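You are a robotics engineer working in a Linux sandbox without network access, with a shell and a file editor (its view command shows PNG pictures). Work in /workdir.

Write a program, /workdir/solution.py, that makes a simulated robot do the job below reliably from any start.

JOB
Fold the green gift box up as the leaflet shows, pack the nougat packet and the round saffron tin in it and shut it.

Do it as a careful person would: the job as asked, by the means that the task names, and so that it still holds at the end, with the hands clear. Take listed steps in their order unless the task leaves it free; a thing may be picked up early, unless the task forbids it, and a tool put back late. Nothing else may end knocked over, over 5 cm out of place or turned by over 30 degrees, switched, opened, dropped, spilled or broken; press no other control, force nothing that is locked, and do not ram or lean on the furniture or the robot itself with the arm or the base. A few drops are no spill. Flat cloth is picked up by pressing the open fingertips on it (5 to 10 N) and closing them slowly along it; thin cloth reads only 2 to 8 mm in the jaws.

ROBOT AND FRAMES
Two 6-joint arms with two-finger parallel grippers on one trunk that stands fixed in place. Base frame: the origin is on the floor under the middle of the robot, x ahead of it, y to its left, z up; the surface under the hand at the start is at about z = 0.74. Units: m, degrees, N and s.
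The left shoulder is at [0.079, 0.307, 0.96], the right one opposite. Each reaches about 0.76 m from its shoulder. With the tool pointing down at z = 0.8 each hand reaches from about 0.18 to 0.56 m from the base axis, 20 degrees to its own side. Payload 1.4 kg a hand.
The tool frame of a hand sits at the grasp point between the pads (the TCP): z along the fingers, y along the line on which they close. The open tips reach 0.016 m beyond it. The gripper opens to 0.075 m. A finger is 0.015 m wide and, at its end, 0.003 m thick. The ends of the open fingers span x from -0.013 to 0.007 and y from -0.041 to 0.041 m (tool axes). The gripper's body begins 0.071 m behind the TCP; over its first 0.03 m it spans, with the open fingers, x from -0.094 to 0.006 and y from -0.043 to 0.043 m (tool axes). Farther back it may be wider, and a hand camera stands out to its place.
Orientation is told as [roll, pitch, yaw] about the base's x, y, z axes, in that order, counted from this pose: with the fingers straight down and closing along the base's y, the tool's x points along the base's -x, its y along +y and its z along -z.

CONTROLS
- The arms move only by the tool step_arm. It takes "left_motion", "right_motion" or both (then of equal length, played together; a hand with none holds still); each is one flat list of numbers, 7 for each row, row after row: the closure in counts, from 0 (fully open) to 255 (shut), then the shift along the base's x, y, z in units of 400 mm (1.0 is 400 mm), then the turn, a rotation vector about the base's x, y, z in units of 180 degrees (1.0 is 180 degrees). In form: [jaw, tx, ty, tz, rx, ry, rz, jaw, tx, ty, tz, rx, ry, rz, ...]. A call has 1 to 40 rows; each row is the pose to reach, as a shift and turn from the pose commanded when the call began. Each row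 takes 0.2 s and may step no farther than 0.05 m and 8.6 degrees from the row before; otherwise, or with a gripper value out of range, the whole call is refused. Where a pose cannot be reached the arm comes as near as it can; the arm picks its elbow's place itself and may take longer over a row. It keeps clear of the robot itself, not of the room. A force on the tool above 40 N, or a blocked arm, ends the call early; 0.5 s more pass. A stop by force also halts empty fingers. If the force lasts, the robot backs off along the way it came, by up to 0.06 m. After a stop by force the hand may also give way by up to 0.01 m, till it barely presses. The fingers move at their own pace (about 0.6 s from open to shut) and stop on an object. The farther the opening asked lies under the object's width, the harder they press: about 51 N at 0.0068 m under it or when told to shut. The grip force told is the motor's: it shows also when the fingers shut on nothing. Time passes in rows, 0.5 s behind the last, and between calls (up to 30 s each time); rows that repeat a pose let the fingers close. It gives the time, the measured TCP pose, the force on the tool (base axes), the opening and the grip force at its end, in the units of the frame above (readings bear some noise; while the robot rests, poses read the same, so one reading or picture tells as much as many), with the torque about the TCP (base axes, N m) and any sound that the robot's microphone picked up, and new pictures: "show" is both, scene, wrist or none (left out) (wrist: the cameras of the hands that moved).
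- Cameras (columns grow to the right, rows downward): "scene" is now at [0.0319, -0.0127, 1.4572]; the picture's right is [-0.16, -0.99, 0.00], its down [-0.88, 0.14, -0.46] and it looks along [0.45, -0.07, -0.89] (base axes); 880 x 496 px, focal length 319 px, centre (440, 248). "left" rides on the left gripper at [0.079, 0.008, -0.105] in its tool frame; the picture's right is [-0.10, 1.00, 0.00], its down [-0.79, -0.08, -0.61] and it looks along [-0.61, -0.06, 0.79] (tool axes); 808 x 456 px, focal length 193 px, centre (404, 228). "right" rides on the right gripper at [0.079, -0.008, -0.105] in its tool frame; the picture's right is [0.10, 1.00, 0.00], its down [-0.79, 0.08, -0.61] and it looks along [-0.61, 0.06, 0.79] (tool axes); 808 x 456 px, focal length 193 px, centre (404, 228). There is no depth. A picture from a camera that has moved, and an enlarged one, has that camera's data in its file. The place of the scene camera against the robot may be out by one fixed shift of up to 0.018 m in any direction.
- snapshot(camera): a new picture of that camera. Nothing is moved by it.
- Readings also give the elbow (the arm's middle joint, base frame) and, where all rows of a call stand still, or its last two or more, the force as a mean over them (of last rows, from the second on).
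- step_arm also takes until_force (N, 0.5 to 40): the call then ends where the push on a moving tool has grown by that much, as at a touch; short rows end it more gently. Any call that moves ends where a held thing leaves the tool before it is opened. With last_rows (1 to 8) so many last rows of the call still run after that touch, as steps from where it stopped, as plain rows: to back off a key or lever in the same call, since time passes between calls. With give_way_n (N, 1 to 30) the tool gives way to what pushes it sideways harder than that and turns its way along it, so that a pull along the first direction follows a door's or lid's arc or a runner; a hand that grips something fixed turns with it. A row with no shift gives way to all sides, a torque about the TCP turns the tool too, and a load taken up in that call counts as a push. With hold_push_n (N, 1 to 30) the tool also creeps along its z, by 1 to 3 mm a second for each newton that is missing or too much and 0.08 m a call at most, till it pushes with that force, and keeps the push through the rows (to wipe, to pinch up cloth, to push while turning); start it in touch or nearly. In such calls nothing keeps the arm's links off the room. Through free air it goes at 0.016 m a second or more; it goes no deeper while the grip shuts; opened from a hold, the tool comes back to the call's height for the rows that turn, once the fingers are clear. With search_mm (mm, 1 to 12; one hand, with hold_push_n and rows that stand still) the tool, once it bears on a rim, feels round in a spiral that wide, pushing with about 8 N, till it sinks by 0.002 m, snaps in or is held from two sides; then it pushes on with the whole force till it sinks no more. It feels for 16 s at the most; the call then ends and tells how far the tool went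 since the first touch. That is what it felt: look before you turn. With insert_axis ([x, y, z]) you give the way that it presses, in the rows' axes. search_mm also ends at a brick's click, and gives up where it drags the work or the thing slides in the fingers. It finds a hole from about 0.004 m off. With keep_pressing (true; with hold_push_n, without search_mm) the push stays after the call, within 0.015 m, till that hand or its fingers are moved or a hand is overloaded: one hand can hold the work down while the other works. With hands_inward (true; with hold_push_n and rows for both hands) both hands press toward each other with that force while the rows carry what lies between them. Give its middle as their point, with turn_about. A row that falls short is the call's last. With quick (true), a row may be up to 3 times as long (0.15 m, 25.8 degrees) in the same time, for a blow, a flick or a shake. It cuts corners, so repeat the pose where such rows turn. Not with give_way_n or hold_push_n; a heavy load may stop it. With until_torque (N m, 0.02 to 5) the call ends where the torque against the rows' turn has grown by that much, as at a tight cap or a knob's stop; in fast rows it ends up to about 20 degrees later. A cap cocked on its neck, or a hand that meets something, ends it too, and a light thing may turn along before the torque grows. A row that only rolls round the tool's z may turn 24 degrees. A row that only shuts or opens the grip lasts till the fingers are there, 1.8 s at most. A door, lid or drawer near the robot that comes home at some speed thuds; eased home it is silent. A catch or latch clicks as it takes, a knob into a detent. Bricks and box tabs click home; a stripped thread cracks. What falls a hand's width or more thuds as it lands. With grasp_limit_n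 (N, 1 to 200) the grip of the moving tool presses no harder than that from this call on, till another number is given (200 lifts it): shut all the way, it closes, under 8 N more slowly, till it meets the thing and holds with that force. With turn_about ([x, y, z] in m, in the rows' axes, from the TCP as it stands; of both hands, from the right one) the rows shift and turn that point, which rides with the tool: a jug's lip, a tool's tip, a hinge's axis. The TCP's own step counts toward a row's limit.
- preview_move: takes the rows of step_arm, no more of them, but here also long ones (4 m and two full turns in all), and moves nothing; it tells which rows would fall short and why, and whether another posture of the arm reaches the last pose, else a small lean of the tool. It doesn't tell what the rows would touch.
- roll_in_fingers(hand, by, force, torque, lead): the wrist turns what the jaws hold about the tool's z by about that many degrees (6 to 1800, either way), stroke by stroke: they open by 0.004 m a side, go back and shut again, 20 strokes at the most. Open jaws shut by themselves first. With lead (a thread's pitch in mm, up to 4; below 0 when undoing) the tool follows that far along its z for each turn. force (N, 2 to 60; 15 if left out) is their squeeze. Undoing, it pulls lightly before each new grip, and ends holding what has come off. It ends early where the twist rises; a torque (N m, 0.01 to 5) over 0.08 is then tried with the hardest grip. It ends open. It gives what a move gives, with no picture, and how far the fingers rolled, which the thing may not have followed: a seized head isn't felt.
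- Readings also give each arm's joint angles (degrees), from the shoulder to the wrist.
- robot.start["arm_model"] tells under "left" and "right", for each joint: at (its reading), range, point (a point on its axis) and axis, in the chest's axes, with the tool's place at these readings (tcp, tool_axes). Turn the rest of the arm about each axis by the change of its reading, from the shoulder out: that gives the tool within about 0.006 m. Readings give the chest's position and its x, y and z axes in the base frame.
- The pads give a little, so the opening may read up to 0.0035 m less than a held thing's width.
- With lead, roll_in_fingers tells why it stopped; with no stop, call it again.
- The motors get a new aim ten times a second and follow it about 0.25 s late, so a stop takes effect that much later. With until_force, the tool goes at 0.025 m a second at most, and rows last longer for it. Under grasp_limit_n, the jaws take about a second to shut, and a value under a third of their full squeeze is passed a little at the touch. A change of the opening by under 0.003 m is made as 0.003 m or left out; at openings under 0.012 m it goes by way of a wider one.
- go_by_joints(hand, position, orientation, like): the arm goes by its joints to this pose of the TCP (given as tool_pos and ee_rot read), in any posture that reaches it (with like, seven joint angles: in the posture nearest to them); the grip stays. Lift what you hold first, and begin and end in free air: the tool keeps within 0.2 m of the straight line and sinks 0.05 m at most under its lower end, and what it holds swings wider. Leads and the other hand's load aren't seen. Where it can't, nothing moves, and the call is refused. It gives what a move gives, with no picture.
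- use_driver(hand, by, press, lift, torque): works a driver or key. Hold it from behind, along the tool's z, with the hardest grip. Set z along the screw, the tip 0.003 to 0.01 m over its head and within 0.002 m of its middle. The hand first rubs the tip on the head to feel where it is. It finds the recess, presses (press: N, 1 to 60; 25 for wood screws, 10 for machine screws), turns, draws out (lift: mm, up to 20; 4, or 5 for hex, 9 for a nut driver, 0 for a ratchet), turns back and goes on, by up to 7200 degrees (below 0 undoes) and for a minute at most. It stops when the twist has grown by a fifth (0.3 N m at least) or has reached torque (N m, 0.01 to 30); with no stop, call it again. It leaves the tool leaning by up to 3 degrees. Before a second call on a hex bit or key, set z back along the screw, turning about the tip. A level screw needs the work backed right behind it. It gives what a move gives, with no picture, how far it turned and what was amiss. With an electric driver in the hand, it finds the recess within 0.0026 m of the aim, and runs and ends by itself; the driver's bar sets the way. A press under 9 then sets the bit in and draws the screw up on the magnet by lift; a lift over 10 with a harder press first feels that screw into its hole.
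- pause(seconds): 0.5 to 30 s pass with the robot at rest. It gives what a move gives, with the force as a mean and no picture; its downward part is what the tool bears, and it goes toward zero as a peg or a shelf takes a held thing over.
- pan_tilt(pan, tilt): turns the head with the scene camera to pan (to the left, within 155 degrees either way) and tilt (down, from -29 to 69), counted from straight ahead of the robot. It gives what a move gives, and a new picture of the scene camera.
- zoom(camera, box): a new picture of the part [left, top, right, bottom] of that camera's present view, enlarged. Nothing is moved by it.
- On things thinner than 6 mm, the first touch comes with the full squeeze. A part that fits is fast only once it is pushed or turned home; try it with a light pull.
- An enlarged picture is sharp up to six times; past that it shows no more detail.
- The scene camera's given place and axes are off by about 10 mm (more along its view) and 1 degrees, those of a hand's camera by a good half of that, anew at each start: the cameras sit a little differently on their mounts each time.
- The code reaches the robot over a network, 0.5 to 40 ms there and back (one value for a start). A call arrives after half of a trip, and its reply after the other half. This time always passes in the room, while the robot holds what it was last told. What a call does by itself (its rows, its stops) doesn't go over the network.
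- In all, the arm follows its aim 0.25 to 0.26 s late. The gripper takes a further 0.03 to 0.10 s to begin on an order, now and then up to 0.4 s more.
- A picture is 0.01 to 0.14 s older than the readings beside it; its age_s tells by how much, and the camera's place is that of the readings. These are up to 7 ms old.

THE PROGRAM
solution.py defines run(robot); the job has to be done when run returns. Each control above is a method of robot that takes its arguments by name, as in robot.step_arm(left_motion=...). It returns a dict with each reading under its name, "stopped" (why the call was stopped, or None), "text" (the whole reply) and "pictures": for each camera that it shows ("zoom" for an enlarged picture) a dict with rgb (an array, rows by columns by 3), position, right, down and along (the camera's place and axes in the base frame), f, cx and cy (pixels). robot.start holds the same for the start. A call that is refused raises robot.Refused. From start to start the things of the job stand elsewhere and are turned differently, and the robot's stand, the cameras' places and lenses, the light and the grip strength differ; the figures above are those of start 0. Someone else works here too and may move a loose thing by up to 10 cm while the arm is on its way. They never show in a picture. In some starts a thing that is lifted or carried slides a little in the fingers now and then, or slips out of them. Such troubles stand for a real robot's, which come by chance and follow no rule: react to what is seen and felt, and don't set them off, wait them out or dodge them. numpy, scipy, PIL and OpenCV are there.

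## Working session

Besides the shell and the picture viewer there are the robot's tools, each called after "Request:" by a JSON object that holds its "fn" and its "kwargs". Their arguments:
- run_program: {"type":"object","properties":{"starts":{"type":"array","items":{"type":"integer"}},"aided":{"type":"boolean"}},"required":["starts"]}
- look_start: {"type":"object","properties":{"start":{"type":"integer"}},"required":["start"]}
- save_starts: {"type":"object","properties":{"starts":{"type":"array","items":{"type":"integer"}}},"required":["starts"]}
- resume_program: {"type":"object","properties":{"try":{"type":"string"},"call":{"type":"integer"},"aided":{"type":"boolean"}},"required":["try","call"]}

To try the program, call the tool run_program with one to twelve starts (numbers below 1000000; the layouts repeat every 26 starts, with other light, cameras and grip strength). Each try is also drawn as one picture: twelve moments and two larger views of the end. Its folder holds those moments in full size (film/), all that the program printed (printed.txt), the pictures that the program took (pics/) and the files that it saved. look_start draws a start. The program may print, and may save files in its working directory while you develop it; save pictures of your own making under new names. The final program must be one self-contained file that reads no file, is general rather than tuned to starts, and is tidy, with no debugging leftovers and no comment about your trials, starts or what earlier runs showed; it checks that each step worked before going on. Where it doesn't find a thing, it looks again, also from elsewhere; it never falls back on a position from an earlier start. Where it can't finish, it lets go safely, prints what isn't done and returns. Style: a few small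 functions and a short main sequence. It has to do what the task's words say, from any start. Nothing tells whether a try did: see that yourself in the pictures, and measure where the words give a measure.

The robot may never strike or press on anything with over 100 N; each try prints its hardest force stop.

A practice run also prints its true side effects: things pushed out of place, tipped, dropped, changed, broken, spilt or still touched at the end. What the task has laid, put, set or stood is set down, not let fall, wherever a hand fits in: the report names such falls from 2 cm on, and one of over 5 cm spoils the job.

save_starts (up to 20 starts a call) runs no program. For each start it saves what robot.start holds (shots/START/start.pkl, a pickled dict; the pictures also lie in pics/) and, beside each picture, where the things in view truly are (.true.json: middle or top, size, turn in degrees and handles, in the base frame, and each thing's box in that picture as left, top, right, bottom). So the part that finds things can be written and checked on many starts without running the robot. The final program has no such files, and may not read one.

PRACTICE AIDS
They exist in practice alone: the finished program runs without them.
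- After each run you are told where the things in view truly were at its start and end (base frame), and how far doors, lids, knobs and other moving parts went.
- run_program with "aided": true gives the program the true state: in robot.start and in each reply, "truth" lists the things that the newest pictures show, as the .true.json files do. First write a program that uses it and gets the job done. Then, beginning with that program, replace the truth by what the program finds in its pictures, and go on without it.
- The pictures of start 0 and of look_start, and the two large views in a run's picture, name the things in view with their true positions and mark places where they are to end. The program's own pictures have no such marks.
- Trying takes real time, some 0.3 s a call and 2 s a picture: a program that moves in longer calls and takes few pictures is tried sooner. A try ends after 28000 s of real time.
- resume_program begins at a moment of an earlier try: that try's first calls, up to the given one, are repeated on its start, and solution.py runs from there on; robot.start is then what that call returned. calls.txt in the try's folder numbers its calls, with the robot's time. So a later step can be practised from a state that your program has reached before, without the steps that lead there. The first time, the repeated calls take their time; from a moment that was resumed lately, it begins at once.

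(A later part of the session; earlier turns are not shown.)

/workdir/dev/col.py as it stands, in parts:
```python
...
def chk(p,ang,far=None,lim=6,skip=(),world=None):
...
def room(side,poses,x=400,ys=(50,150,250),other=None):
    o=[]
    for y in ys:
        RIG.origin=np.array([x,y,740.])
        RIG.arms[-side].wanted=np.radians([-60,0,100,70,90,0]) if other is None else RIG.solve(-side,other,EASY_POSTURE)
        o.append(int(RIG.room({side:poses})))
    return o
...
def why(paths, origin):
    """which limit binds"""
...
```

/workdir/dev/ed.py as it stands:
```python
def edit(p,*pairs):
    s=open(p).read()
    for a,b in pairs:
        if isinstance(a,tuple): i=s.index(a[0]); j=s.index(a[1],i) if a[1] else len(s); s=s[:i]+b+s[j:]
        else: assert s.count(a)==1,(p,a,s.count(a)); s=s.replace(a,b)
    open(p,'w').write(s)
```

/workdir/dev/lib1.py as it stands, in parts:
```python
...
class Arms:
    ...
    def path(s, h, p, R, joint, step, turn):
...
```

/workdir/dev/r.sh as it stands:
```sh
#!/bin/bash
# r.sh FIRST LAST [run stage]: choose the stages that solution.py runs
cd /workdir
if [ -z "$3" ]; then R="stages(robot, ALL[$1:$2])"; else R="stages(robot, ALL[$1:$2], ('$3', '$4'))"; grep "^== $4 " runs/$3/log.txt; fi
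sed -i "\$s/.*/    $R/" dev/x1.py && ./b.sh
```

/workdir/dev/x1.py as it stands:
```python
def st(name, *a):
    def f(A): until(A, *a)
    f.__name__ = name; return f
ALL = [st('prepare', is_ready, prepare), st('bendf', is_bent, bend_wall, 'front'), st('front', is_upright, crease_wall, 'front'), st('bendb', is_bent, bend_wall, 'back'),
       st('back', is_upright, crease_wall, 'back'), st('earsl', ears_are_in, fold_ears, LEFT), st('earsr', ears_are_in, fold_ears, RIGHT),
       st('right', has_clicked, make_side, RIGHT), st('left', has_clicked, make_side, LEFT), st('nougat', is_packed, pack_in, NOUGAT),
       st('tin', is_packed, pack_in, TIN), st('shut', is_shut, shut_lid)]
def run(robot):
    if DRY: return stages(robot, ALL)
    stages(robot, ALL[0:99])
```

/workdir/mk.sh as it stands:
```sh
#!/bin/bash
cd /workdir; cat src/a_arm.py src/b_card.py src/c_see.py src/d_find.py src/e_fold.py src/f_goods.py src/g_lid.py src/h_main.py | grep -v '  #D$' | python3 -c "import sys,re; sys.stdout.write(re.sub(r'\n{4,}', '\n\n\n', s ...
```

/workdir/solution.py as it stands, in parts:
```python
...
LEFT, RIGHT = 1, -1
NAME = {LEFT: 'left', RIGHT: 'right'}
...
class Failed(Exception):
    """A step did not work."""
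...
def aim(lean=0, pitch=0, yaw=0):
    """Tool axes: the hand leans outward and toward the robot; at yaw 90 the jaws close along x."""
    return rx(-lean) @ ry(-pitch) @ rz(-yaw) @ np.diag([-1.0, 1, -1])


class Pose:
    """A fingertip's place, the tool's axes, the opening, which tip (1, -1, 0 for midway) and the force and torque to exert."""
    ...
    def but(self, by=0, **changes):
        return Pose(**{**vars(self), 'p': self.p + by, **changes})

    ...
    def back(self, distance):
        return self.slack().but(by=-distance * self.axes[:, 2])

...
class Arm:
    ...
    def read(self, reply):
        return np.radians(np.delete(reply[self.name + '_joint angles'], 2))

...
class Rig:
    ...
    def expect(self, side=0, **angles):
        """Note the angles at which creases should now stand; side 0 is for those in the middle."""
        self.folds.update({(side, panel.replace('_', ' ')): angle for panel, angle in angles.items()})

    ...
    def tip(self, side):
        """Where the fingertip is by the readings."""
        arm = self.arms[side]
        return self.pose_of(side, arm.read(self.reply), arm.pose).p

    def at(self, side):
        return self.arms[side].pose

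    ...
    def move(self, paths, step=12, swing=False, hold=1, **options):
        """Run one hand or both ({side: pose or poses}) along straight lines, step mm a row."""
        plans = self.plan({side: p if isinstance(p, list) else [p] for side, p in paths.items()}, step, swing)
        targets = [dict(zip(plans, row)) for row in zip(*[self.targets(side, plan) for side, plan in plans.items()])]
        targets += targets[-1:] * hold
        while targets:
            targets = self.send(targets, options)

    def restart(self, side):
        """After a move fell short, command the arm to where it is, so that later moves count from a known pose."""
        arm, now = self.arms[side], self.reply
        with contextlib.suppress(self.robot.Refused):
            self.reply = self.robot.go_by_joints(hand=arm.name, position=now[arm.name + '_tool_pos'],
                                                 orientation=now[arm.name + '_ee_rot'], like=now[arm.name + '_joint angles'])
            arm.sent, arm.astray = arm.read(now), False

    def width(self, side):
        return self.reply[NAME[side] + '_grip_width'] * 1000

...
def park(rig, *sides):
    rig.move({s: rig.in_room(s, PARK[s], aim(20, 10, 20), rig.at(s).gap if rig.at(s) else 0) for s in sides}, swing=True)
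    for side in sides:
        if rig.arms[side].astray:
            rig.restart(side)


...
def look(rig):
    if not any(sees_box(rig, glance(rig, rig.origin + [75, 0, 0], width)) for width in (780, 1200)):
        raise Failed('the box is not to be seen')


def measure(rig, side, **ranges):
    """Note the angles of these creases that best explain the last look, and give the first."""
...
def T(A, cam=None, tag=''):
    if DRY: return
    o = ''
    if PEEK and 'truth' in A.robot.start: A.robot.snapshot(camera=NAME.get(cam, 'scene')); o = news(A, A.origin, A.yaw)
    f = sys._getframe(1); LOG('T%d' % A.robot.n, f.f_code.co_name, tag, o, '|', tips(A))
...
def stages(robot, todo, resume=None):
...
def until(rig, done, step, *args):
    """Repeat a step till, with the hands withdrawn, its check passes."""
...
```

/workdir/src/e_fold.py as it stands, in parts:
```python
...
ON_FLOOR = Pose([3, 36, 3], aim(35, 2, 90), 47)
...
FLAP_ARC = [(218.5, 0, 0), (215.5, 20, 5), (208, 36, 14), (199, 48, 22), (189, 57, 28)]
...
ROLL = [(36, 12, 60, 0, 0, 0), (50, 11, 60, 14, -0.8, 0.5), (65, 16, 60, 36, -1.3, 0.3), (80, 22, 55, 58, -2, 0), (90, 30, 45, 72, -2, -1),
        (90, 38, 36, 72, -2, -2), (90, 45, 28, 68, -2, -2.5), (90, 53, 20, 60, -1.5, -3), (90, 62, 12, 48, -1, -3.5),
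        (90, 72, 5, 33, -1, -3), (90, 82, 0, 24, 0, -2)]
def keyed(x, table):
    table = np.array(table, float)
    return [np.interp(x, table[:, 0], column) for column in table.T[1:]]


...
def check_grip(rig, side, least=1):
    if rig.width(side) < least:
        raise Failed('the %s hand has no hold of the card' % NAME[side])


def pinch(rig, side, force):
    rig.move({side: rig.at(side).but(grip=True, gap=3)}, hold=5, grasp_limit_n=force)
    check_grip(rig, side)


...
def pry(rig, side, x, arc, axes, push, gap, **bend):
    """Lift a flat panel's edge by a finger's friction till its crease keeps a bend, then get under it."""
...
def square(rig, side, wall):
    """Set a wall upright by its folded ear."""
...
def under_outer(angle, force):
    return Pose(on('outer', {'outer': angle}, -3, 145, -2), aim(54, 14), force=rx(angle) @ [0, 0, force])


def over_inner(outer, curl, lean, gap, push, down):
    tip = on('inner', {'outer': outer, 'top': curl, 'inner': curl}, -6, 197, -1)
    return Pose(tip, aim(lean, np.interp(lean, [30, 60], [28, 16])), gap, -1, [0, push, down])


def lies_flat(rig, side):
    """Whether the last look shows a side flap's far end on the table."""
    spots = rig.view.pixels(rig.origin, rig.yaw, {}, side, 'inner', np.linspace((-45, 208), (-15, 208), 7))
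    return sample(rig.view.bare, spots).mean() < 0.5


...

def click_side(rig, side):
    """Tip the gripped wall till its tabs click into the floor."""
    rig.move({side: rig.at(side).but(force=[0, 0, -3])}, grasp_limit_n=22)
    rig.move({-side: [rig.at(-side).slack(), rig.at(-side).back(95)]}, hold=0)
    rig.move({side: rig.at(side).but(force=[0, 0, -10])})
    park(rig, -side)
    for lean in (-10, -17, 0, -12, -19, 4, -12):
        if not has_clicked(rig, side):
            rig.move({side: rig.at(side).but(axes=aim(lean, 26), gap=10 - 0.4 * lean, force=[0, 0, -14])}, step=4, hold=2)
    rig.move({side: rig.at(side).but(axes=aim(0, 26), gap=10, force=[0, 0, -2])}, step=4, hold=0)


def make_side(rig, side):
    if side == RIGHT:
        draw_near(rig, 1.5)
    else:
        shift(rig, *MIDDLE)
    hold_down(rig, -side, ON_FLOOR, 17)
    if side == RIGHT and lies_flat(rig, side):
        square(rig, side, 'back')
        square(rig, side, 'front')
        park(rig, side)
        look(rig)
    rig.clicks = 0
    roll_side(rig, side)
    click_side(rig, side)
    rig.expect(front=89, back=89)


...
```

```bash
cd /workdir && cp -r src /tmp/src_126 && python3 - <<'E'
import sys; sys.path.insert(0,'dev')
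s=open('src/e_fold.py').read()
a=s.index('def lies_flat'); b=s.index('def click_side')
s=s[:a]+'''def side_angles(rig, side):
    """How a side flap stands in the last look: the outer wall's angle, and the mean of the two creases above it."""
    outer = measure(rig, side, outer=range(0, 91, 5), top=range(0, 91, 15), inner=range(0, 91, 30))
    return ROLL[-1][:2] if outer > 75 else (outer, (rig.folds[side, 'top'] + rig.folds[side, 'inner']) / 2)


def raise_side(rig, side, flat):
    """Get a finger under a side flap, push its outer wall upright, and slide the finger out to the inner wall."""
    if flat:
        rig.clicks = 0
        pry(rig, side, 0, FLAP_ARC, aim(15, 15), 7, 0, outer=0, top=14, inner=0)
    else:
        rig.move({side: [Pose([0, y, z], aim(44, 10)) for y, z in ((236, 30), (232, 3), (203, 3))]}, swing=True)
    rig.move({side: [Pose([-3, 192, 24], aim(50, 12)), Pose([-3, 165, 17], aim(52, 14)), under_outer(16, 0)]}, step=7)
    rig.move({side: [under_outer(a, f) for a, f in ((25, 2), (35, 3), (50, 3), (65, 2), (80, 2), (90, 2))]}, step=5)
    T(rig, side)  #D
    rig.move({side: [under_outer(a, 0) for a in (70, 50, 38)] + [over_inner(*ROLL[0])]}, step=8)


def retake_side(rig, side, outer, curl):
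    """Take a side flap that is already curled between the fingers, and push it upright."""
    lean, gap = keyed(curl, [step[1:4] for step in ROLL[3:]])
    take = over_inner(outer, curl, min(60, lean + 90 - outer), min(gap, 48) + 10, 0, 0).but(by=[0, -2, 4])
    rig.move({side: [take.back(75), take]}, swing=True)
    T(rig, side)  #D
    rig.move({side: over_inner(90, curl, lean, min(gap, 48), -1, -2)}, step=5)
    T(rig, side)  #D


def roll_side(rig, side, curl):
    """Roll the inner wall on over the ears, ending with both layers of the side wall in the jaws."""
    rig.expect(side, outer=90, top=80, inner=100, front_ear=90, back_ear=90)
    for steps in (ROLL[1:6], ROLL[6:9], ROLL[9:]):
        if steps[-1][1] > curl:
            rig.move({side: [over_inner(*step) for step in steps if step[1] > curl]}, step=7)
        T(rig, side)  #D
        check_place(rig, side)
    seated = Pose([-6, 85.5, 14], aim(-4, 26), 17, -1, [0, 6, 0])
    rig.move({side: [Pose([-6, 74, 17], aim(0, 26), 24, -1, [0, 1, -1]), Pose([-6, 80, 14], aim(-3, 26), 21, -1, [0, 4, 0]), seated]},
             step=4, hold=2)
    for squeeze, down in ((22, 2), (35, -2), (50, -2)):
        rig.move({side: seated.but(gap=10, force=[0, 2, -down], grip=True)}, hold=6, grasp_limit_n=squeeze)
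        T(rig, side)  #D
        if rig.width(side) < 16:
            break
    check_place(rig, side)
    check_grip(rig, side, 6)


'''+s[b:]
s=s.replace('''    if side == RIGHT and lies_flat(rig, side):
        square(rig, side, 'back')
        square(rig, side, 'front')
        park(rig, side)
        look(rig)
    rig.clicks = 0
    roll_side(rig, side)
''','''    outer, curl = side_angles(rig, side)
    flat = outer + curl < 5
    if flat and side == RIGHT:
        square(rig, side, 'back')
        square(rig, side, 'front')
        park(rig, side)
        look(rig)
    if curl < 20:
        raise_side(rig, side, flat)
        roll_side(rig, side, 0)
    else:
        retake_side(rig, side, outer, curl)
        roll_side(rig, side, curl)
''')
s=s.replace('''def pinch(rig''','''def check_place(rig, side):
    if np.linalg.norm(rig.tip(side) - rig.at(side).p) > 22:
        raise Failed('the %s hand is held up by the card' % NAME[side])


def pinch(rig''')
open('src/e_fold.py','w').write(s)
E
dev/r.sh 7 8 126_start22 earsr; cat >> solution.py <<'E'
def probe(A):
    A.robot.n=324; A.expect(-1,outer=90,top=80,inner=100); look(A)
    until(A, has_clicked, make_side, RIGHT)
def run(robot): stages(robot,[probe],('126_start22','earsr'))
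E
python3 - <<'E'
import sys; sys.path.insert(0,'/workdir/dev'); sys.path.insert(0,'/workdir')
from col import *
for outer,curl in ((50,52),(50,45),(50,22),(45,30),(90,82),(60,60)):
    lean, gap = keyed(curl, [step[1:4] for step in ROLL[3:]])
    take = over_inner(outer, curl, min(60, lean + 90 - outer), min(gap, 48) + 10, 0, 0).but(by=[0, -2, 4])
    ang={'front':88,'back':88,'lid':-18,'front ear':85,'back ear':85,'outer':outer,'top':curl,'inner':curl}
    if outer==90: ang.update(top=70,inner=107)
    far={**ang,'outer':0,'top':0,'inner':0}
    print(outer,curl,take.p.round(),[chk(take.back(b),ang,far) for b in (75,50,25,0)], room(-1,[take.back(75),take],380,(130,190),ON_FLOOR), room(1,[take.back(75),take],389,(92,),ON_FLOOR))
E
```

```text
== earsr 238 660s
50 52 [-6. 94. 76.] ['', '', '', 'inner/f-:2'] [31, 31] [40]
50 45 [ -6. 101.  84.] ['', '', '', 'inner/f-:1'] [31, 31] [40]
50 22 [ -6. 131.  95.] ['', '', '', 'inner/f-:-1'] [34, 34] [43]
45 30 [ -6. 127.  91.] ['', '', '', 'inner/f-:-1'] [33, 33] [42]
90 82 [-6. 71. 30.] ['', '', '', ''] [11, 11] [18]
60 60 [-6. 79. 65.] ['', '', '', 'inner/f-:3'] [17, 17] [25]
```

```bash
cd /workdir && sed -i 's/min(60, lean + 90 - outer)/min(60, lean + 98 - outer)/' src/e_fold.py && dev/r.sh 7 8 126_start22 earsr; cat >> solution.py <<'E'
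def probe(A):
    A.robot.n=324; A.expect(-1,outer=90,top=80,inner=100); look(A)
    until(A, has_clicked, make_side, RIGHT)
def run(robot): stages(robot,[probe],('126_start22','earsr'))
E
python3 - <<'E'
import sys; sys.path.insert(0,'/workdir/dev'); sys.path.insert(0,'/workdir')
from col import *
for outer,curl in ((50,52),(90,82),(60,60)):
    lean, gap = keyed(curl, [step[1:4] for step in ROLL[3:]])
    take = over_inner(outer, curl, min(60, lean + 98 - outer), min(gap, 48) + 10, 0, 0).but(by=[0, -2, 4])
    ang={'front':88,'back':88,'lid':-18,'front ear':85,'back ear':85,'outer':outer,'top':curl,'inner':curl}
    if outer==90: ang.update(top=70,inner=107)
    far={**ang,'outer':0,'top':0,'inner':0}
    print(outer,curl,take.p.round(),[chk(take.back(b),ang,far) for b in (75,50,25,0)], room(-1,[take.back(75),take],380,(130,190),ON_FLOOR), room(1,[take.back(75),take],389,(92,),ON_FLOOR))
E
grep -n "def stages" -A6 dev/h.py | head -8; sed -n '322,326p' runs/126_start22/calls.txt
```

```text
== earsr 238 660s
50 52 [-6. 94. 76.] ['', '', '', 'inner/f-:2'] [31, 31] [40]
90 82 [-6. 71. 30.] ['', '', '', ''] [9, 9] [16]
60 60 [-6. 79. 65.] ['', '', '', 'inner/f-:3'] [22, 22] [31]
61:def stages(robot, todo, resume=None):
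62-    if resume:
63-        d = unpack(pickle.load(open('/workdir/runs/%s/%s.pkl' % resume, 'rb')))
64-        A = object.__new__(Rig); A.robot = Count(robot); A.reply = robot.start; A.robot.n = d.pop('n'); vars(A).update(d); look(A)
65-    else: A = Rig(Count(robot))
66-    if DRY: A.origin = np.array(robot.BOX)
67-    t0 = time.time()
322 779.5 s step_arm
323 783.1 s step_arm
324 783.1 s zoom
325 789.4 s step_arm
326 789.4 s zoom
```

```bash
cd /workdir && sed -i 's/A.robot.n=324; /A.robot.n=324; A.restart(1); A.restart(-1); /' solution.py && python3 - <<'E'
import sys; sys.path.insert(0,'/workdir/dev'); sys.path.insert(0,'/workdir')
from col import *
take = over_inner(90, 82, 8, 34, 0, 0).but(by=[0, -2, 4])
for p in [take.back(75),take.back(40),take]+[over_inner(*r) for r in ROLL[6:]]:
    print(why({1:ON_FLOOR,-1:p},(380,130)))
E
```

```text
l J6:44 j3=125 tr167 r J4:63 j3=106 tr9 LR56(3,0)
l J6:44 j3=125 tr167 r J6:68 j3=105 tr15 LR57(3,0)
l J6:44 j3=125 tr167 r J6:70 j3=103 tr34 LR47(3,4)
l J6:44 j3=125 tr167 r J3:56 j3=119 tr34 LR55(3,0)
l J6:44 j3=125 tr167 r J3:63 j3=112 tr34 LR54(3,0)
l J6:44 j3=125 tr167 r J6:69 j3=104 tr34 LR43(3,4)
l J6:44 j3=125 tr167 r J4:67 j3=97 tr34 LR32(3,4)
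l J6:44 j3=125 tr167 r J4:62 j3=93 tr34 LR32(3,4)
```

Request:
{"fn": "resume_program", "kwargs": {"try": "126_start22", "call": 324, "aided": true}}

```text
start 22: the program ran to its end; ended at 850 s after 42 calls; force stops 2, the hardest at 210 N; side effects: none; picture: runs/128_start22/film.png
truly, at the start (base frame, m): green gift box middle [0.345, 0.2, 0.741], turned -90.0 degrees; nougat packet middle [0.361, -0.256, 0.756], turned -163.0 degrees; green gift box inside top [0.349, 0.2, 0.743], turned -90.0 degrees; round saffron tin middle [0.334, -0.167, 0.756], turned -163.0 degrees; sweets board middle [0.347, -0.21, 0.744], turned -163.0 degrees; green gift box front wall middle [0.259, 0.2, 0.741], turned to 0.0 degrees (shut 90.0, open 0.0); green gift box right front ear middle [0.26, 0.085, 0.741], turned to -0.0 degrees (shut 90.0, open 0.0); green gift box right inner wall middle [0.345, 0.012, 0.741], turned to 0.0 degrees (shut 90.0, open 0.0); green gift box right outer wall middle [0.345, 0.077, 0.741], turned to -0.0 degrees (shut 90.0, open 0.0); green gift box right wall top middle [0.345, 0.044, 0.741], turned to 0.0 degrees (shut 90.0, open 0.0); green gift box back wall middle [0.431, 0.2, 0.741], turned to -0.0 degrees (shut 90.0, open 0.0); green gift box right back ear middle [0.43, 0.085, 0.741], turned to 0.0 degrees (shut 90.0, open 0.0); green gift box left front ear middle [0.26, 0.315, 0.741], turned to -0.0 degrees (shut 90.0, open 0.0); green gift box left outer wall middle [0.345, 0.323, 0.741], turned to -0.0 degrees (shut 90.0, open 0.0); green gift box left back ear middle [0.43, 0.315, 0.741], turned to 0.0 degrees (shut 90.0, open 0.0); green gift box left wall top middle [0.345, 0.356, 0.741], turned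 to 0.0 degrees (shut 90.0, open 0.0)
truly, at the end (base frame, m): green gift box middle [0.277, 0.065, 0.794], turned -74.0 degrees; nougat packet middle [0.361, -0.256, 0.756], turned -163.0 degrees; round saffron tin middle [0.332, -0.167, 0.756], turned -164.0 degrees; green gift box right wall top middle [0.358, -0.048, 0.812], turned to 24.2 degrees (shut 90.0, open 0.0); green gift box right front ear middle [0.317, -0.02, 0.836], turned to 83.1 degrees (shut 90.0, open 0.0); green gift box right outer wall middle [0.329, -0.036, 0.802], turned to 52.3 degrees (shut 90.0, open 0.0); green gift box right inner wall middle [0.367, -0.02, 0.819], turned to 73.4 degrees (shut 90.0, open 0.0); sweets board middle [0.347, -0.21, 0.744], turned -163.0 degrees; green gift box left inner wall middle [0.231, 0.247, 0.797], turned to 0.5 degrees (shut 90.0, open 0.0); green gift box front wall middle [0.282, 0.066, 0.859], turned to 85.2 degrees (shut 90.0, open 0.0); green gift box right lid wing middle [0.434, 0.002, 0.75], turned to -3.6 degrees (shut 90.0, open 0.0); green gift box left front ear middle [0.266, 0.158, 0.837], turned to 82.7 degrees (shut 90.0, open 0.0); green gift box left lid wing middle [0.376, 0.201, 0.752], turned to 0.4 degrees (shut 90.0, open 0.0); green gift box left outer wall middle [0.245, 0.183, 0.795], turned to 3.8 degrees (shut 90.0, open 0.0); green gift box left back ear middle [0.291, 0.166, 0.773], turned to 81.6 degrees (shut 90.0, open 0.0); green gift box back wall middle [0.324, 0.079, 0.749], turned to 83.3 degrees (shut 90.0, open 0.0)
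truly, parts that move: green gift box front wall turns from 90 (shut) to 0 (open) degrees: 0 at the start, 0 to 90.5 on the way, 85.2 at the end; green gift box right front ear turns from 90 (shut) to 0 (open) degrees: -0 at the start, -0 to 123.4 on the way, 83.1 at the end; green gift box right inner wall turns from 90 (shut) to 0 (open) degrees: 0 at the start, 0 to 126 on the way, 73.4 at the end; green gift box right outer wall turns from 90 (shut) to 0 (open) degrees: -0 at the start, -0 to 90.5 on the way, 52.3 at the end; green gift box right wall top turns from 90 (shut) to 0 (open) degrees: 0 at the start, -8.9 to 69.7 on the way, 24.2 at the end; green gift box back wall turns from 90 (shut) to 0 (open) degrees: -0 at the start, -0 to 92.3 on the way, 83.3 at the end; green gift box right back ear turns from 90 (shut) to 0 (open) degrees: 0 at the start, 0 to 102.8 on the way, 102.8 at the end; green gift box left front ear turns from 90 (shut) to 0 (open) degrees: -0 at the start, -0 to 83.2 on the way, 82.7 at the end
FAILED probe: the box is not to be seen ['probe:1466', 'until:1421', 'withdraw:769']
```

```bash
cd /workdir && cut -c1-230 runs/128_start22/log.txt
```

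```text
L239 stages n226 moved(-2,-3)0 Lbe=82 Lfe=83 Rfe=86 Riw=60 Row=49 Rtp=39 Rwg=-4 box(0,2,0)1 | 
L327 probe n225 moved(0,0)-0 Riw=60[100] Row=49[90] Rtp=39[80] box(0,2,0)1 | 
L329 hold_down n161 moved(0,0)0 BW=80[72] FW=90 LID=-22[-15] Riw=60[100] Row=49[90] box(0,2,0)1 | l(-6,1,1) w46 F16
  measured -1 {'outer': 45, 'top': 45, 'inner': 60} [48.8, 39.3, 60.4]
T331 retake_side  Rtp=43 box(0,2,0)1 | l(-7,1,2) w46 F15 r(0,-2,-1) w58 F4
  !332 ['stopped in row 13 (right hand): the held thing left the tool; the commanded pose is now the measured one']
T334 retake_side  BW=87 Rbe=88 Rfe=89 Riw=69 Row=80 Rtp=55 box(0,2,0)1 | l(-6,2,1) w46 F17 r(-3,6,-8) w46 F4
T335 roll_side  box(0,2,0)1 | l(-6,2,1) w46 F17 r(-3,6,-8) w46 F4
T337 roll_side  Riw=126 Rtp=-9 box(0,2,0)1 | l(-7,1,1) w46 F18 r(-3,-1,-2) w51 F7
T339 roll_side  BW=92 Row=85 box(0,2,1)1 | l(-6,1,1) w46 F17 r(-3,-12,10) w51 F12
T342 roll_side  Riw=122 Rtp=-0 box(2,3,0)2 | l(-6,1,1) w46 F16 r(1,-15,19) w51 F11
T344 roll_side  box(2,3,0)2 | l(-7,1,1) w46 F17 r(2,-14,18) w51 F5
T346 roll_side  Riw=126 box(2,3,0)2 | l(-7,1,1) w46 F17 r(2,-12,18) w50 F5
  !347 ['stopped in row 4 (right hand): the held thing left the tool; the commanded pose is now the measured one']
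L364 withdraw n42 moved(-53,-17)-48 FW=85 Low=4 Rfe=83[90] Riw=73[100] Row=52[90] Rtp=24[80] box(-51,-46,53)63 tilt 68 | 
L365 withdraw n21 moved(-70,-27)-27 Rfe=83[90] Riw=73[100] Row=52[90] Rtp=24[80] box(-35,-36,53)42 tilt 68 | 
FAILED probe: the box is not to be seen ['probe:1466', 'until:1421', 'withdraw:769']
```

View /workdir/runs/128_start22/film.png

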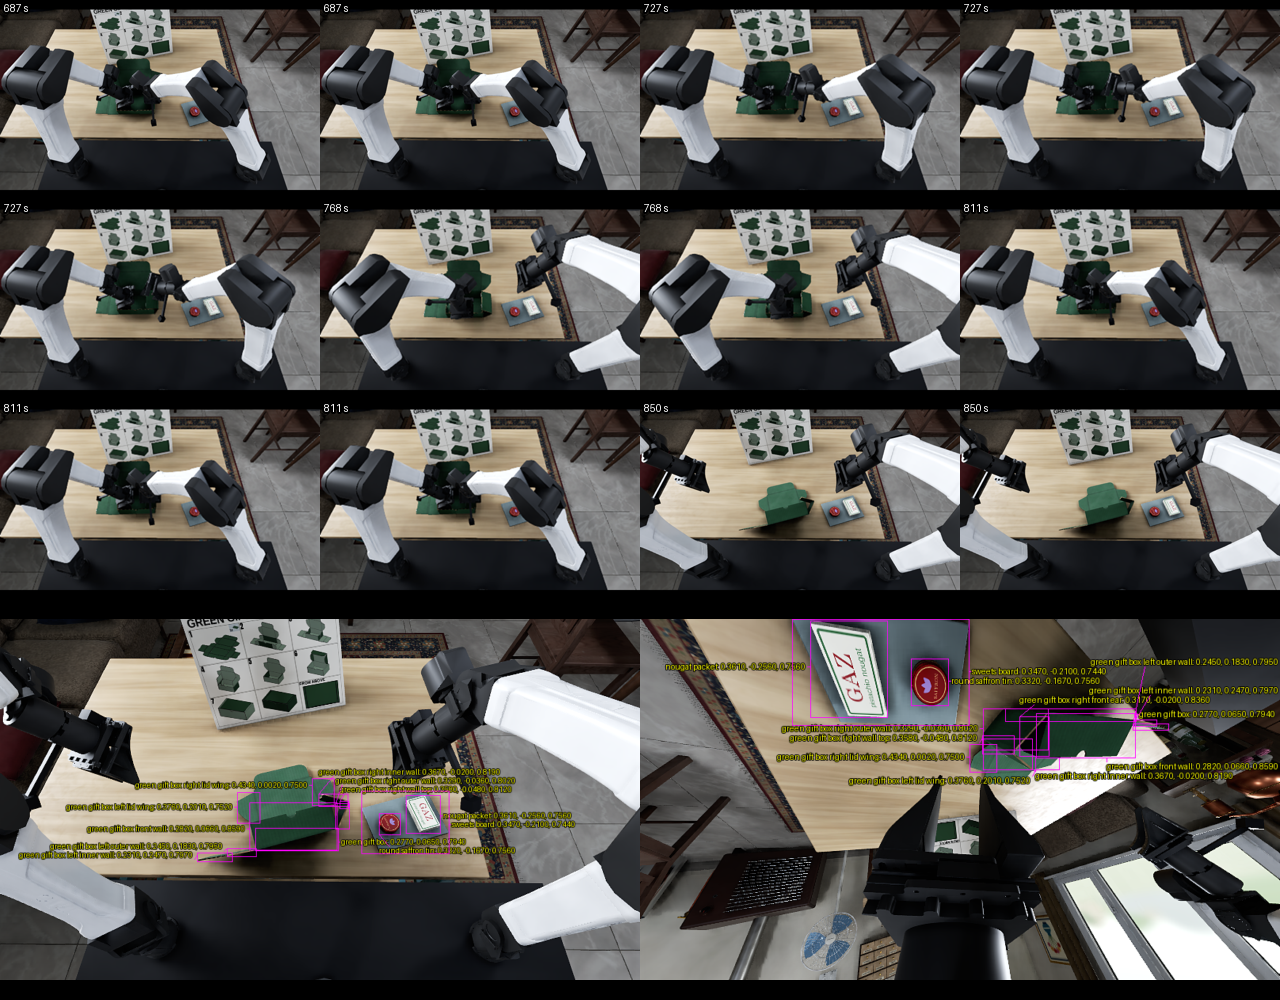

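```bash
cd /workdir && python3 - <<'E'
import sys; sys.path.insert(0,'dev')
from ed import edit
edit('src/e_fold.py',
("""    take = over_inner(outer, curl, min(60, lean + 98 - outer), min(gap, 48) + 10, 0, 0).but(by=[0, -2, 4])""",
 """    take = over_inner(outer, curl, min(60, lean + 90 - outer), min(gap, 42) + 14, 0, 0).but(by=[0, 2, 4])"""),
("""over_inner(90, curl, lean, min(gap, 48), -1, -2)}, step=5)""","""over_inner(90, curl, lean, min(gap, 42), -5, -1).but(by=[0, 6, 0])}, step=5, hold=3)"""),
("""    check_place(rig, side)
    check_grip(rig, side, 6)
""","""    check_place(rig, side)
    if not 6 < rig.width(side) < 26:
        raise Failed('the jaws are not shut on the side wall')
"""))
E
dev/r.sh 7 8 126_start22 earsr; cat >> solution.py <<'E'
def probe(A):
    A.restart(1); A.restart(-1); A.expect(-1,outer=90,top=80,inner=100); look(A)
    until(A, has_clicked, make_side, RIGHT)
TRIES=2
def run(robot): stages(robot,[probe],('126_start22','earsr'))
E
```

```text
== earsr 238 660s
```

Request:
{"fn": "resume_program", "kwargs": {"try": "126_start22", "call": 324, "aided": true}}

```text
start 22: the program ran to its end; ended at 837 s after 33 calls; force stops 0; side effects: none; picture: runs/129_start22/film.png
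truly, at the start (base frame, m): green gift box middle [0.345, 0.2, 0.741], turned -90.0 degrees; nougat packet middle [0.361, -0.256, 0.756], turned -163.0 degrees; green gift box inside top [0.349, 0.2, 0.743], turned -90.0 degrees; round saffron tin middle [0.334, -0.167, 0.756], turned -163.0 degrees; sweets board middle [0.347, -0.21, 0.744], turned -163.0 degrees; green gift box front wall middle [0.259, 0.2, 0.741], turned to 0.0 degrees (shut 90.0, open 0.0); green gift box right front ear middle [0.26, 0.085, 0.741], turned to -0.0 degrees (shut 90.0, open 0.0); green gift box right inner wall middle [0.345, 0.012, 0.741], turned to 0.0 degrees (shut 90.0, open 0.0); green gift box right outer wall middle [0.345, 0.077, 0.741], turned to -0.0 degrees (shut 90.0, open 0.0); green gift box right wall top middle [0.345, 0.044, 0.741], turned to 0.0 degrees (shut 90.0, open 0.0); green gift box back wall middle [0.431, 0.2, 0.741], turned to -0.0 degrees (shut 90.0, open 0.0); green gift box right back ear middle [0.43, 0.085, 0.741], turned to 0.0 degrees (shut 90.0, open 0.0); green gift box left front ear middle [0.26, 0.315, 0.741], turned to -0.0 degrees (shut 90.0, open 0.0); green gift box left outer wall middle [0.345, 0.323, 0.741], turned to -0.0 degrees (shut 90.0, open 0.0); green gift box left back ear middle [0.43, 0.315, 0.741], turned to 0.0 degrees (shut 90.0, open 0.0); green gift box left wall top middle [0.345, 0.356, 0.741], turned to 0.0 degrees (shut 90.0, open 0.0)
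truly, at the end (base frame, m): green gift box middle [0.382, 0.129, 0.741], turned -88.0 degrees; nougat packet middle [0.361, -0.256, 0.756], turned -163.0 degrees; green gift box inside top [0.386, 0.13, 0.743], turned -88.0 degrees; round saffron tin middle [0.332, -0.167, 0.756], turned -164.0 degrees; sweets board middle [0.347, -0.21, 0.744], turned -163.0 degrees; green gift box left inner wall middle [0.375, 0.318, 0.744], turned to 0.1 degrees (shut 90.0, open 0.0); green gift box left lid wing middle [0.459, 0.236, 0.852], turned to 0.4 degrees (shut 90.0, open 0.0); green gift box left wall top middle [0.376, 0.285, 0.743], turned to 0.3 degrees (shut 90.0, open 0.0); green gift box right lid wing middle [0.468, 0.029, 0.851], turned to -3.6 degrees (shut 90.0, open 0.0); green gift box right wall top middle [0.385, 0.039, 0.801], turned to 79.5 degrees (shut 90.0, open 0.0); green gift box left front ear middle [0.347, 0.221, 0.77], turned to 82.9 degrees (shut 90.0, open 0.0); green gift box left outer wall middle [0.378, 0.252, 0.742], turned to 1.3 degrees (shut 90.0, open 0.0); green gift box left back ear middle [0.412, 0.224, 0.771], turned to 81.8 degrees (shut 90.0, open 0.0); green gift box right outer wall middle [0.385, 0.036, 0.771], turned to 89.6 degrees (shut 90.0, open 0.0); green gift box right front ear middle [0.353, 0.038, 0.77], turned to 89.5 degrees (shut 90.0, open 0.0); green gift box right inner wall middle [0.385, 0.043, 0.773], turned to 99.7 degrees (shut 90.0, open 0.0)
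truly, parts that move: green gift box front wall turns from 90 (shut) to 0 (open) degrees: 0 at the start, 0 to 89.7 on the way, 89.6 at the end; green gift box right front ear turns from 90 (shut) to 0 (open) degrees: -0 at the start, -0 to 90 on the way, 89.5 at the end; green gift box right inner wall turns from 90 (shut) to 0 (open) degrees: 0 at the start, 0 to 110.6 on the way, 99.7 at the end; green gift box right outer wall turns from 90 (shut) to 0 (open) degrees: -0 at the start, -0 to 90.4 on the way, 89.6 at the end; green gift box right wall top turns from 90 (shut) to 0 (open) degrees: 0 at the start, 0 to 79.9 on the way, 79.5 at the end; green gift box back wall turns from 90 (shut) to 0 (open) degrees: -0 at the start, -0 to 87.8 on the way, 87.8 at the end; green gift box right back ear turns from 90 (shut) to 0 (open) degrees: 0 at the start, 0 to 90.8 on the way, 89.5 at the end; green gift box left front ear turns from 90 (shut) to 0 (open) degrees: -0 at the start, -0 to 82.9 on the way, 82.9 at the end
done
```

Request:
{"fn": "resume_program", "kwargs": {"try": "126_start22", "call": 285, "aided": true}}

```text
start 22: the program ran to its end; ended at 744 s after 28 calls; force stops 1, the hardest at 40 N; side effects: none; picture: runs/130_start22/film.png
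truly, at the start (base frame, m): green gift box middle [0.345, 0.2, 0.741], turned -90.0 degrees; nougat packet middle [0.361, -0.256, 0.756], turned -163.0 degrees; green gift box inside top [0.349, 0.2, 0.743], turned -90.0 degrees; round saffron tin middle [0.334, -0.167, 0.756], turned -163.0 degrees; sweets board middle [0.347, -0.21, 0.744], turned -163.0 degrees; green gift box front wall middle [0.259, 0.2, 0.741], turned to 0.0 degrees (shut 90.0, open 0.0); green gift box right front ear middle [0.26, 0.085, 0.741], turned to -0.0 degrees (shut 90.0, open 0.0); green gift box right inner wall middle [0.345, 0.012, 0.741], turned to 0.0 degrees (shut 90.0, open 0.0); green gift box right outer wall middle [0.345, 0.077, 0.741], turned to -0.0 degrees (shut 90.0, open 0.0); green gift box right wall top middle [0.345, 0.044, 0.741], turned to 0.0 degrees (shut 90.0, open 0.0); green gift box back wall middle [0.431, 0.2, 0.741], turned to -0.0 degrees (shut 90.0, open 0.0); green gift box right back ear middle [0.43, 0.085, 0.741], turned to 0.0 degrees (shut 90.0, open 0.0); green gift box left front ear middle [0.26, 0.315, 0.741], turned to -0.0 degrees (shut 90.0, open 0.0); green gift box left outer wall middle [0.345, 0.323, 0.741], turned to -0.0 degrees (shut 90.0, open 0.0); green gift box left back ear middle [0.43, 0.315, 0.741], turned to 0.0 degrees (shut 90.0, open 0.0); green gift box left wall top middle [0.345, 0.356, 0.741], turned to 0.0 degrees (shut 90.0, open 0.0)
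truly, at the end (base frame, m): green gift box middle [0.381, 0.13, 0.741], turned -88.0 degrees; nougat packet middle [0.361, -0.256, 0.756], turned -163.0 degrees; green gift box inside top [0.385, 0.131, 0.743], turned -88.0 degrees; round saffron tin middle [0.332, -0.167, 0.756], turned -164.0 degrees; sweets board middle [0.347, -0.21, 0.744], turned -163.0 degrees; green gift box left lid wing middle [0.457, 0.237, 0.852], turned to 0.4 degrees (shut 90.0, open 0.0); green gift box left inner wall middle [0.375, 0.318, 0.742], turned to 0.8 degrees (shut 90.0, open 0.0); green gift box left wall top middle [0.376, 0.286, 0.742], turned to 0.6 degrees (shut 90.0, open 0.0); green gift box right lid wing middle [0.466, 0.03, 0.852], turned to -3.8 degrees (shut 90.0, open 0.0); green gift box right wall top middle [0.385, 0.04, 0.801], turned to 79.4 degrees (shut 90.0, open 0.0); green gift box left front ear middle [0.345, 0.222, 0.771], turned to 83.1 degrees (shut 90.0, open 0.0); green gift box left outer wall middle [0.377, 0.253, 0.742], turned to 0.0 degrees (shut 90.0, open 0.0); green gift box left back ear middle [0.411, 0.225, 0.771], turned to 82.0 degrees (shut 90.0, open 0.0); green gift box right front ear middle [0.352, 0.039, 0.771], turned to 89.5 degrees (shut 90.0, open 0.0); green gift box right outer wall middle [0.385, 0.037, 0.771], turned to 89.6 degrees (shut 90.0, open 0.0); green gift box right inner wall middle [0.384, 0.044, 0.773], turned to 99.8 degrees (shut 90.0, open 0.0)
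truly, parts that move: green gift box front wall turns from 90 (shut) to 0 (open) degrees: 0 at the start, 0 to 87.7 on the way, 87.7 at the end; green gift box right front ear turns from 90 (shut) to 0 (open) degrees: -0 at the start, -0 to 90 on the way, 89.5 at the end; green gift box right inner wall turns from 90 (shut) to 0 (open) degrees: 0 at the start, 0 to 109.6 on the way, 99.8 at the end; green gift box right outer wall turns from 90 (shut) to 0 (open) degrees: -0 at the start, -0 to 90.4 on the way, 89.6 at the end; green gift box right wall top turns from 90 (shut) to 0 (open) degrees: 0 at the start, 0 to 79.9 on the way, 79.4 at the end; green gift box back wall turns from 90 (shut) to 0 (open) degrees: -0 at the start, -0 to 87.6 on the way, 87.6 at the end; green gift box right back ear turns from 90 (shut) to 0 (open) degrees: 0 at the start, 0 to 0 on the way, 0 at the end; green gift box left front ear turns from 90 (shut) to 0 (open) degrees: -0 at the start, -0 to 83.2 on the way, 83.1 at the end
done
```

```bash
cd /workdir && cut -c1-230 runs/129_start22/log.txt runs/130_start22/log.txt
```

```text
L239 stages n224 moved(-2,-3)0 Lbe=82 Lfe=83 Rfe=86 Riw=60 Row=49 Rtp=39 Rwg=-4 box(0,2,0)1 | 
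L242 probe n224 moved(0,0)-0 Riw=60[100] Row=49[90] Rtp=39[80] box(0,2,0)1 | 
L244 hold_down n161 moved(0,0)-0 BW=80[72] FW=90 LID=-22[-15] Rbe=82 Row=49[90] box(0,2,0)1 | l(-7,1,1) w46 F15
  measured -1 {'outer': 45, 'top': 45, 'inner': 60} [48.8, 39.3, 60.4]
T246 retake_side  box(0,2,0)1 | l(-7,1,1) w46 F14 r(0,-2,-1) w56 F4
T248 retake_side  Rbe=91 Rfe=90 Row=90 Rtp=48 box(0,2,0)1 | l(-7,2,1) w46 F15 r(-1,-1,0) w41 F7
T249 roll_side  box(0,2,0)1 | l(-7,2,1) w46 F15 r(-1,-1,0) w41 F7
T251 roll_side  Riw=80 Row=85 box(0,2,0)1 | l(-7,2,1) w46 F14 r(-5,-2,-7) w48 F4
T253 roll_side  Riw=90 Row=89 Rtp=72 box(0,2,0)1 | l(-7,1,1) w46 F15 r(-4,0,-5) w24 F3
T256 roll_side  Riw=111 Rtp=69 | l(-7,0,2) w46 F14 r(-4,4,-1) w10 F6
  !265 ['heard: click, click']
L271 withdraw n293 moved(1,-1)0 Riw=100 Rtp=80 | 
== probe 271 97s
L239 stages n221 moved(-3,-2)-0 Lbe=82 Lfe=83 Rfe=90[82] Riw=107 Row=90 Rtp=70 Rwg=-4 box(0,2,0)-0 | 
L242 probe n287 moved(0,0)-0 Rfe=90[82] Riw=107[100] Rtp=70[80] box(1,2,0)0 | 
L244 hold_down n232 moved(0,0)0 BW=85[72] FW=85 LID=-20 Rfe=90[82] Riw=107[100] Rtp=70[80] box(0,2,0)0 | l(-7,2,2) w47 F13
  measured -1 {'outer': 90, 'top': 90, 'inner': 30} [89.6, 69.7, 106.6]
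T246 retake_side  box(0,2,0)0 | l(-7,2,2) w47 F13 r(-3,2,-4) w37 F3
T248 retake_side  box(1,2,0)0 | l(-7,2,2) w47 F15 r(0,-10,4) w24 F7
T249 roll_side  box(1,2,0)0 | l(-7,2,2) w47 F15 r(0,-10,4) w24 F7
T250 roll_side  box(1,2,0)0 | l(-7,2,2) w47 F15 r(0,-10,4) w24 F7
T251 roll_side  box(1,2,0)0 | l(-7,2,2) w47 F15 r(0,-10,4) w24 F7
T254 roll_side  Riw=110 | l(-7,1,1) w47 F14 r(-1,4,-1) w10 F6
  !260 ['heard: click, click']
L266 withdraw n293 moved(1,-1)1 Riw=100 Rtp=79 box(0,2,0)0 | 
== probe 266 76s
```

```bash
cd /workdir && for r in 126_start24 126_start2 126_start7 126_start13 124_start12 126_start6 126_start11 126_start14; do echo "## $r"; sed -n '/^== tin/,$p' runs/$r/log.txt | grep -A30 "fold_tuck" | tail -n +5 | cut -c1-170; done
```

```text
## 126_start24
T459 fold_tuck  TK=124 box(0,-6,0)-1 | l(-2,1,-5) w38 F3 r(0,1,-1) w4 F3
T463 shut_lid  LID=78 Rwg=104 TK=114 box(-4,1,0)2 | l(-10,1,-8) w38 F4 r(-4,2,-2) w49 F2
T465 shut_lid  LID=70 TK=102 box(-20,-6,0)-4 | l(4,2,-1) w66 F4 r(-4,2,-2) w49 F2
T467 shut_lid  LID=76 box(-21,-6,0)-4 | l(5,3,5) w68 F23 r(-4,2,-2) w49 F2
L476 withdraw n157 moved(-24,1)-3 box(-1,-6,0)-1 | 
  measured 0 {'lid': 74} [76.5]
RETRY shut_lid
T480 shut_lid  LID=81 TK=97 box(8,-7,0)-0 | l(-8,2,-9) w39 F1
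T482 shut_lid  LID=84 box(6,-6,0)-0 | l(-7,8,-10) w66 F2
T484 shut_lid  LID=92 TK=88 box(6,-6,0)-0 | l(-8,8,-6) w69 F20
L490 withdraw n155 moved(7,0)1 box(0,-7,0)-1 | 
  measured 0 {'lid': 94} [91.5]
== shut 490 1276s
## 126_start2
T459 fold_tuck  TK=125 box(1,5,1)0 | l(2,1,-4) w36 F3 r(0,0,-2) w5 F3
T463 shut_lid  LID=76 Rwg=108 TK=116 box(-5,12,1)2 | l(-7,-1,-6) w36 F5 r(-2,1,-1) w49 F3
T465 shut_lid  LID=72 Rwg=103 TK=102 box(-21,5,0)-3 | l(1,4,-2) w66 F3 r(-2,1,-1) w49 F2
T467 shut_lid  LID=92 TK=88 box(-25,6,0)-3 | l(-6,3,-4) w69 F22 r(-3,1,-1) w49 F2
L476 withdraw n184 moved(1,-1)-2 box(-26,6,0)-1 | 
  measured 0 {'lid': 47} [91.5]
RETRY shut_lid
T480 shut_lid  box(-8,0,0)1 | l(-7,3,-5) w38 F9
T482 shut_lid  box(-21,-2,16)1 tilt 16 | l(0,1,-1) w66 F8
T484 shut_lid  box(-19,-3,0)1 | l(14,1,11) w69 F23
L490 withdraw n156 moved(-33,-4)1 box(0,3,0)-1 | 
  measured 0 {'lid': 93} [91.5]
== shut 490 1253s
## 126_start7
  !444 ['stopped in row 7 (left hand): the held thing left the tool; the commanded pose is now the measured one']
T446 fold_tuck  TK=121 box(4,2,0)-0 | l(-1,2,-2) w36 F4 r(-1,1,0) w4 F3
T450 shut_lid  LID=79 Rwg=103 TK=109 box(2,9,0)2 | l(-10,1,-8) w36 F6 r(-4,1,-1) w49 F4
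T452 shut_lid  LID=76 TK=99 box(-20,2,3)-3 tilt 2 | l(-1,3,-4) w65 F4 r(-4,1,-1) w49 F3
T454 shut_lid  LID=78 box(-20,2,0)-3 | l(4,4,3) w70 F23 r(-4,1,-1) w49 F3
L463 withdraw n233 moved(-27,1)-3 box(5,1,0)-1 | 
  measured 0 {'lid': 76} [77.6]
RETRY shut_lid
T466 shut_lid  LID=92 TK=88 box(5,1,0)-1 | l(-13,9,-6) w71 F23
L472 withdraw n164 moved(4,-2)-0 box(5,0,0)-0 | 
  measured 0 {'lid': 92} [91.5]
== shut 472 1226s
## 126_start13
T442 fold_tuck  TK=126 box(4,-4,1)-2 | l(0,2,-3) w36 F2 r(0,0,-3) w5 F2
T446 shut_lid  LID=77 Rwg=119 TK=117 box(3,0,0)1 | l(-7,-1,-6) w37 F3 r(-2,0,-1) w49 F2
T448 shut_lid  LID=71 Rwg=103 TK=102 box(-16,-6,0)-5 | l(4,2,-1) w66 F3 r(-3,0,-1) w49 F3
T450 shut_lid  LID=75 box(-16,-6,0)-5 | l(5,1,6) w70 F23 r(-3,0,-2) w49 F2
L459 withdraw n158 moved(-24,-1)-2 box(4,-5,0)-3 | 
  measured 0 {'lid': 73} [74.8]
RETRY shut_lid
T463 shut_lid  LID=82 TK=97 box(10,-5,0)-2 | l(-8,2,-8) w37 F2
T465 shut_lid  LID=84 box(8,-5,0)-2 | l(-6,8,-10) w66 F2
T467 shut_lid  LID=92 TK=88 box(7,-5,0)-2 | l(-7,7,-5) w71 F20
L473 withdraw n163 moved(4,0)1 box(4,-5,0)-3 | 
  measured 0 {'lid': 93} [91.5]
== shut 473 1222s
## 124_start12
T458 fold_tuck  TK=123 box(15,0,1)-1 | l(0,3,-5) w38 F4 r(2,1,-4) w5 F4
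T462 shut_lid  LID=78 Rwg=103 TK=115 box(11,4,0)2 | l(-7,1,-8) w38 F3 r(-1,0,-2) w49 F3
T464 shut_lid  LID=72 TK=101 box(-7,-2,0)-3 | l(4,4,-1) w66 F4 r(-1,0,-2) w49 F4
T466 shut_lid  LID=80 TK=98 box(-10,-3,0)-4 | l(3,3,4) w69 F23 r(-1,0,-3) w49 F3
L475 withdraw n213 moved(-24,-1)-2 box(13,-1,0)-1 | 
  measured 0 {'lid': 79} [79.8]
RETRY shut_lid
T478 shut_lid  LID=92 TK=88 box(13,-1,0)-1 | l(-12,8,-6) w70 F22
L484 withdraw n162 moved(4,-2)-0 box(12,-2,0)-1 | 
  measured 0 {'lid': 92} [91.5]
== shut 484 1669s
## 126_start6
T453 fold_tuck  box(6,-11,1)-1 | l(-4,4,-3) w37 F3 r(0,4,-3) w4 F3
T457 shut_lid  LID=79 Rwg=103 TK=113 box(5,-5,0)1 | l(-9,2,-9) w38 F4 r(-2,4,-3) w49 F4
T459 shut_lid  LID=85 TK=94 box(0,-6,0)1 | l(-7,6,-12) w66 F3 r(-2,4,-3) w49 F3
T461 shut_lid  LID=92 TK=88 box(-2,-6,0)1 | l(-8,6,-7) w69 F25 r(-3,4,-2) w49 F2
L470 withdraw n159 moved(-7,5)3 box(8,-11,0)-2 | 
  measured 0 {'lid': 93} [91.5]
== shut 470 1225s
## 126_start11
T443 fold_tuck  TK=119 box(2,10,0)1 | l(0,2,-3) w38 F3 r(2,1,-1) w4 F2
T447 shut_lid  LID=80 Rwg=103 TK=98 box(-2,14,0)3 | l(-12,7,-11) w37 F3 r(-2,0,0) w49 F3
T449 shut_lid  LID=82 box(-3,14,0)3 | l(-6,10,-10) w66 F2 r(-3,0,0) w49 F3
T451 shut_lid  LID=92 TK=88 box(-3,14,0)3 | l(-6,10,-6) w71 F22 r(-3,0,0) w49 F3
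L460 withdraw n166 moved(-2,6)1 box(-1,8,0)1 | 
  measured 0 {'lid': 92} [91.5]
== shut 460 1184s
## 126_start14
T460 fold_tuck  box(15,-3,0)-1 | l(-2,3,-5) w38 F4 r(0,3,-3) w4 F2
T464 shut_lid  LID=80 Rwg=103 TK=106 box(13,1,0)1 | l(-10,2,-9) w37 F7 r(-4,4,-4) w49 F3
T466 shut_lid  LID=84 TK=95 box(8,0,0)2 | l(-6,8,-12) w66 F3 r(-4,4,-4) w49 F3
T468 shut_lid  LID=92 TK=88 box(8,0,0)2 | l(-7,8,-6) w69 F22 r(-4,4,-4) w49 F2
L477 withdraw n185 moved(-7,5)3 box(16,-5,0)-1 | 
  measured 0 {'lid': 92} [91.5]
== shut 477 1242s
```

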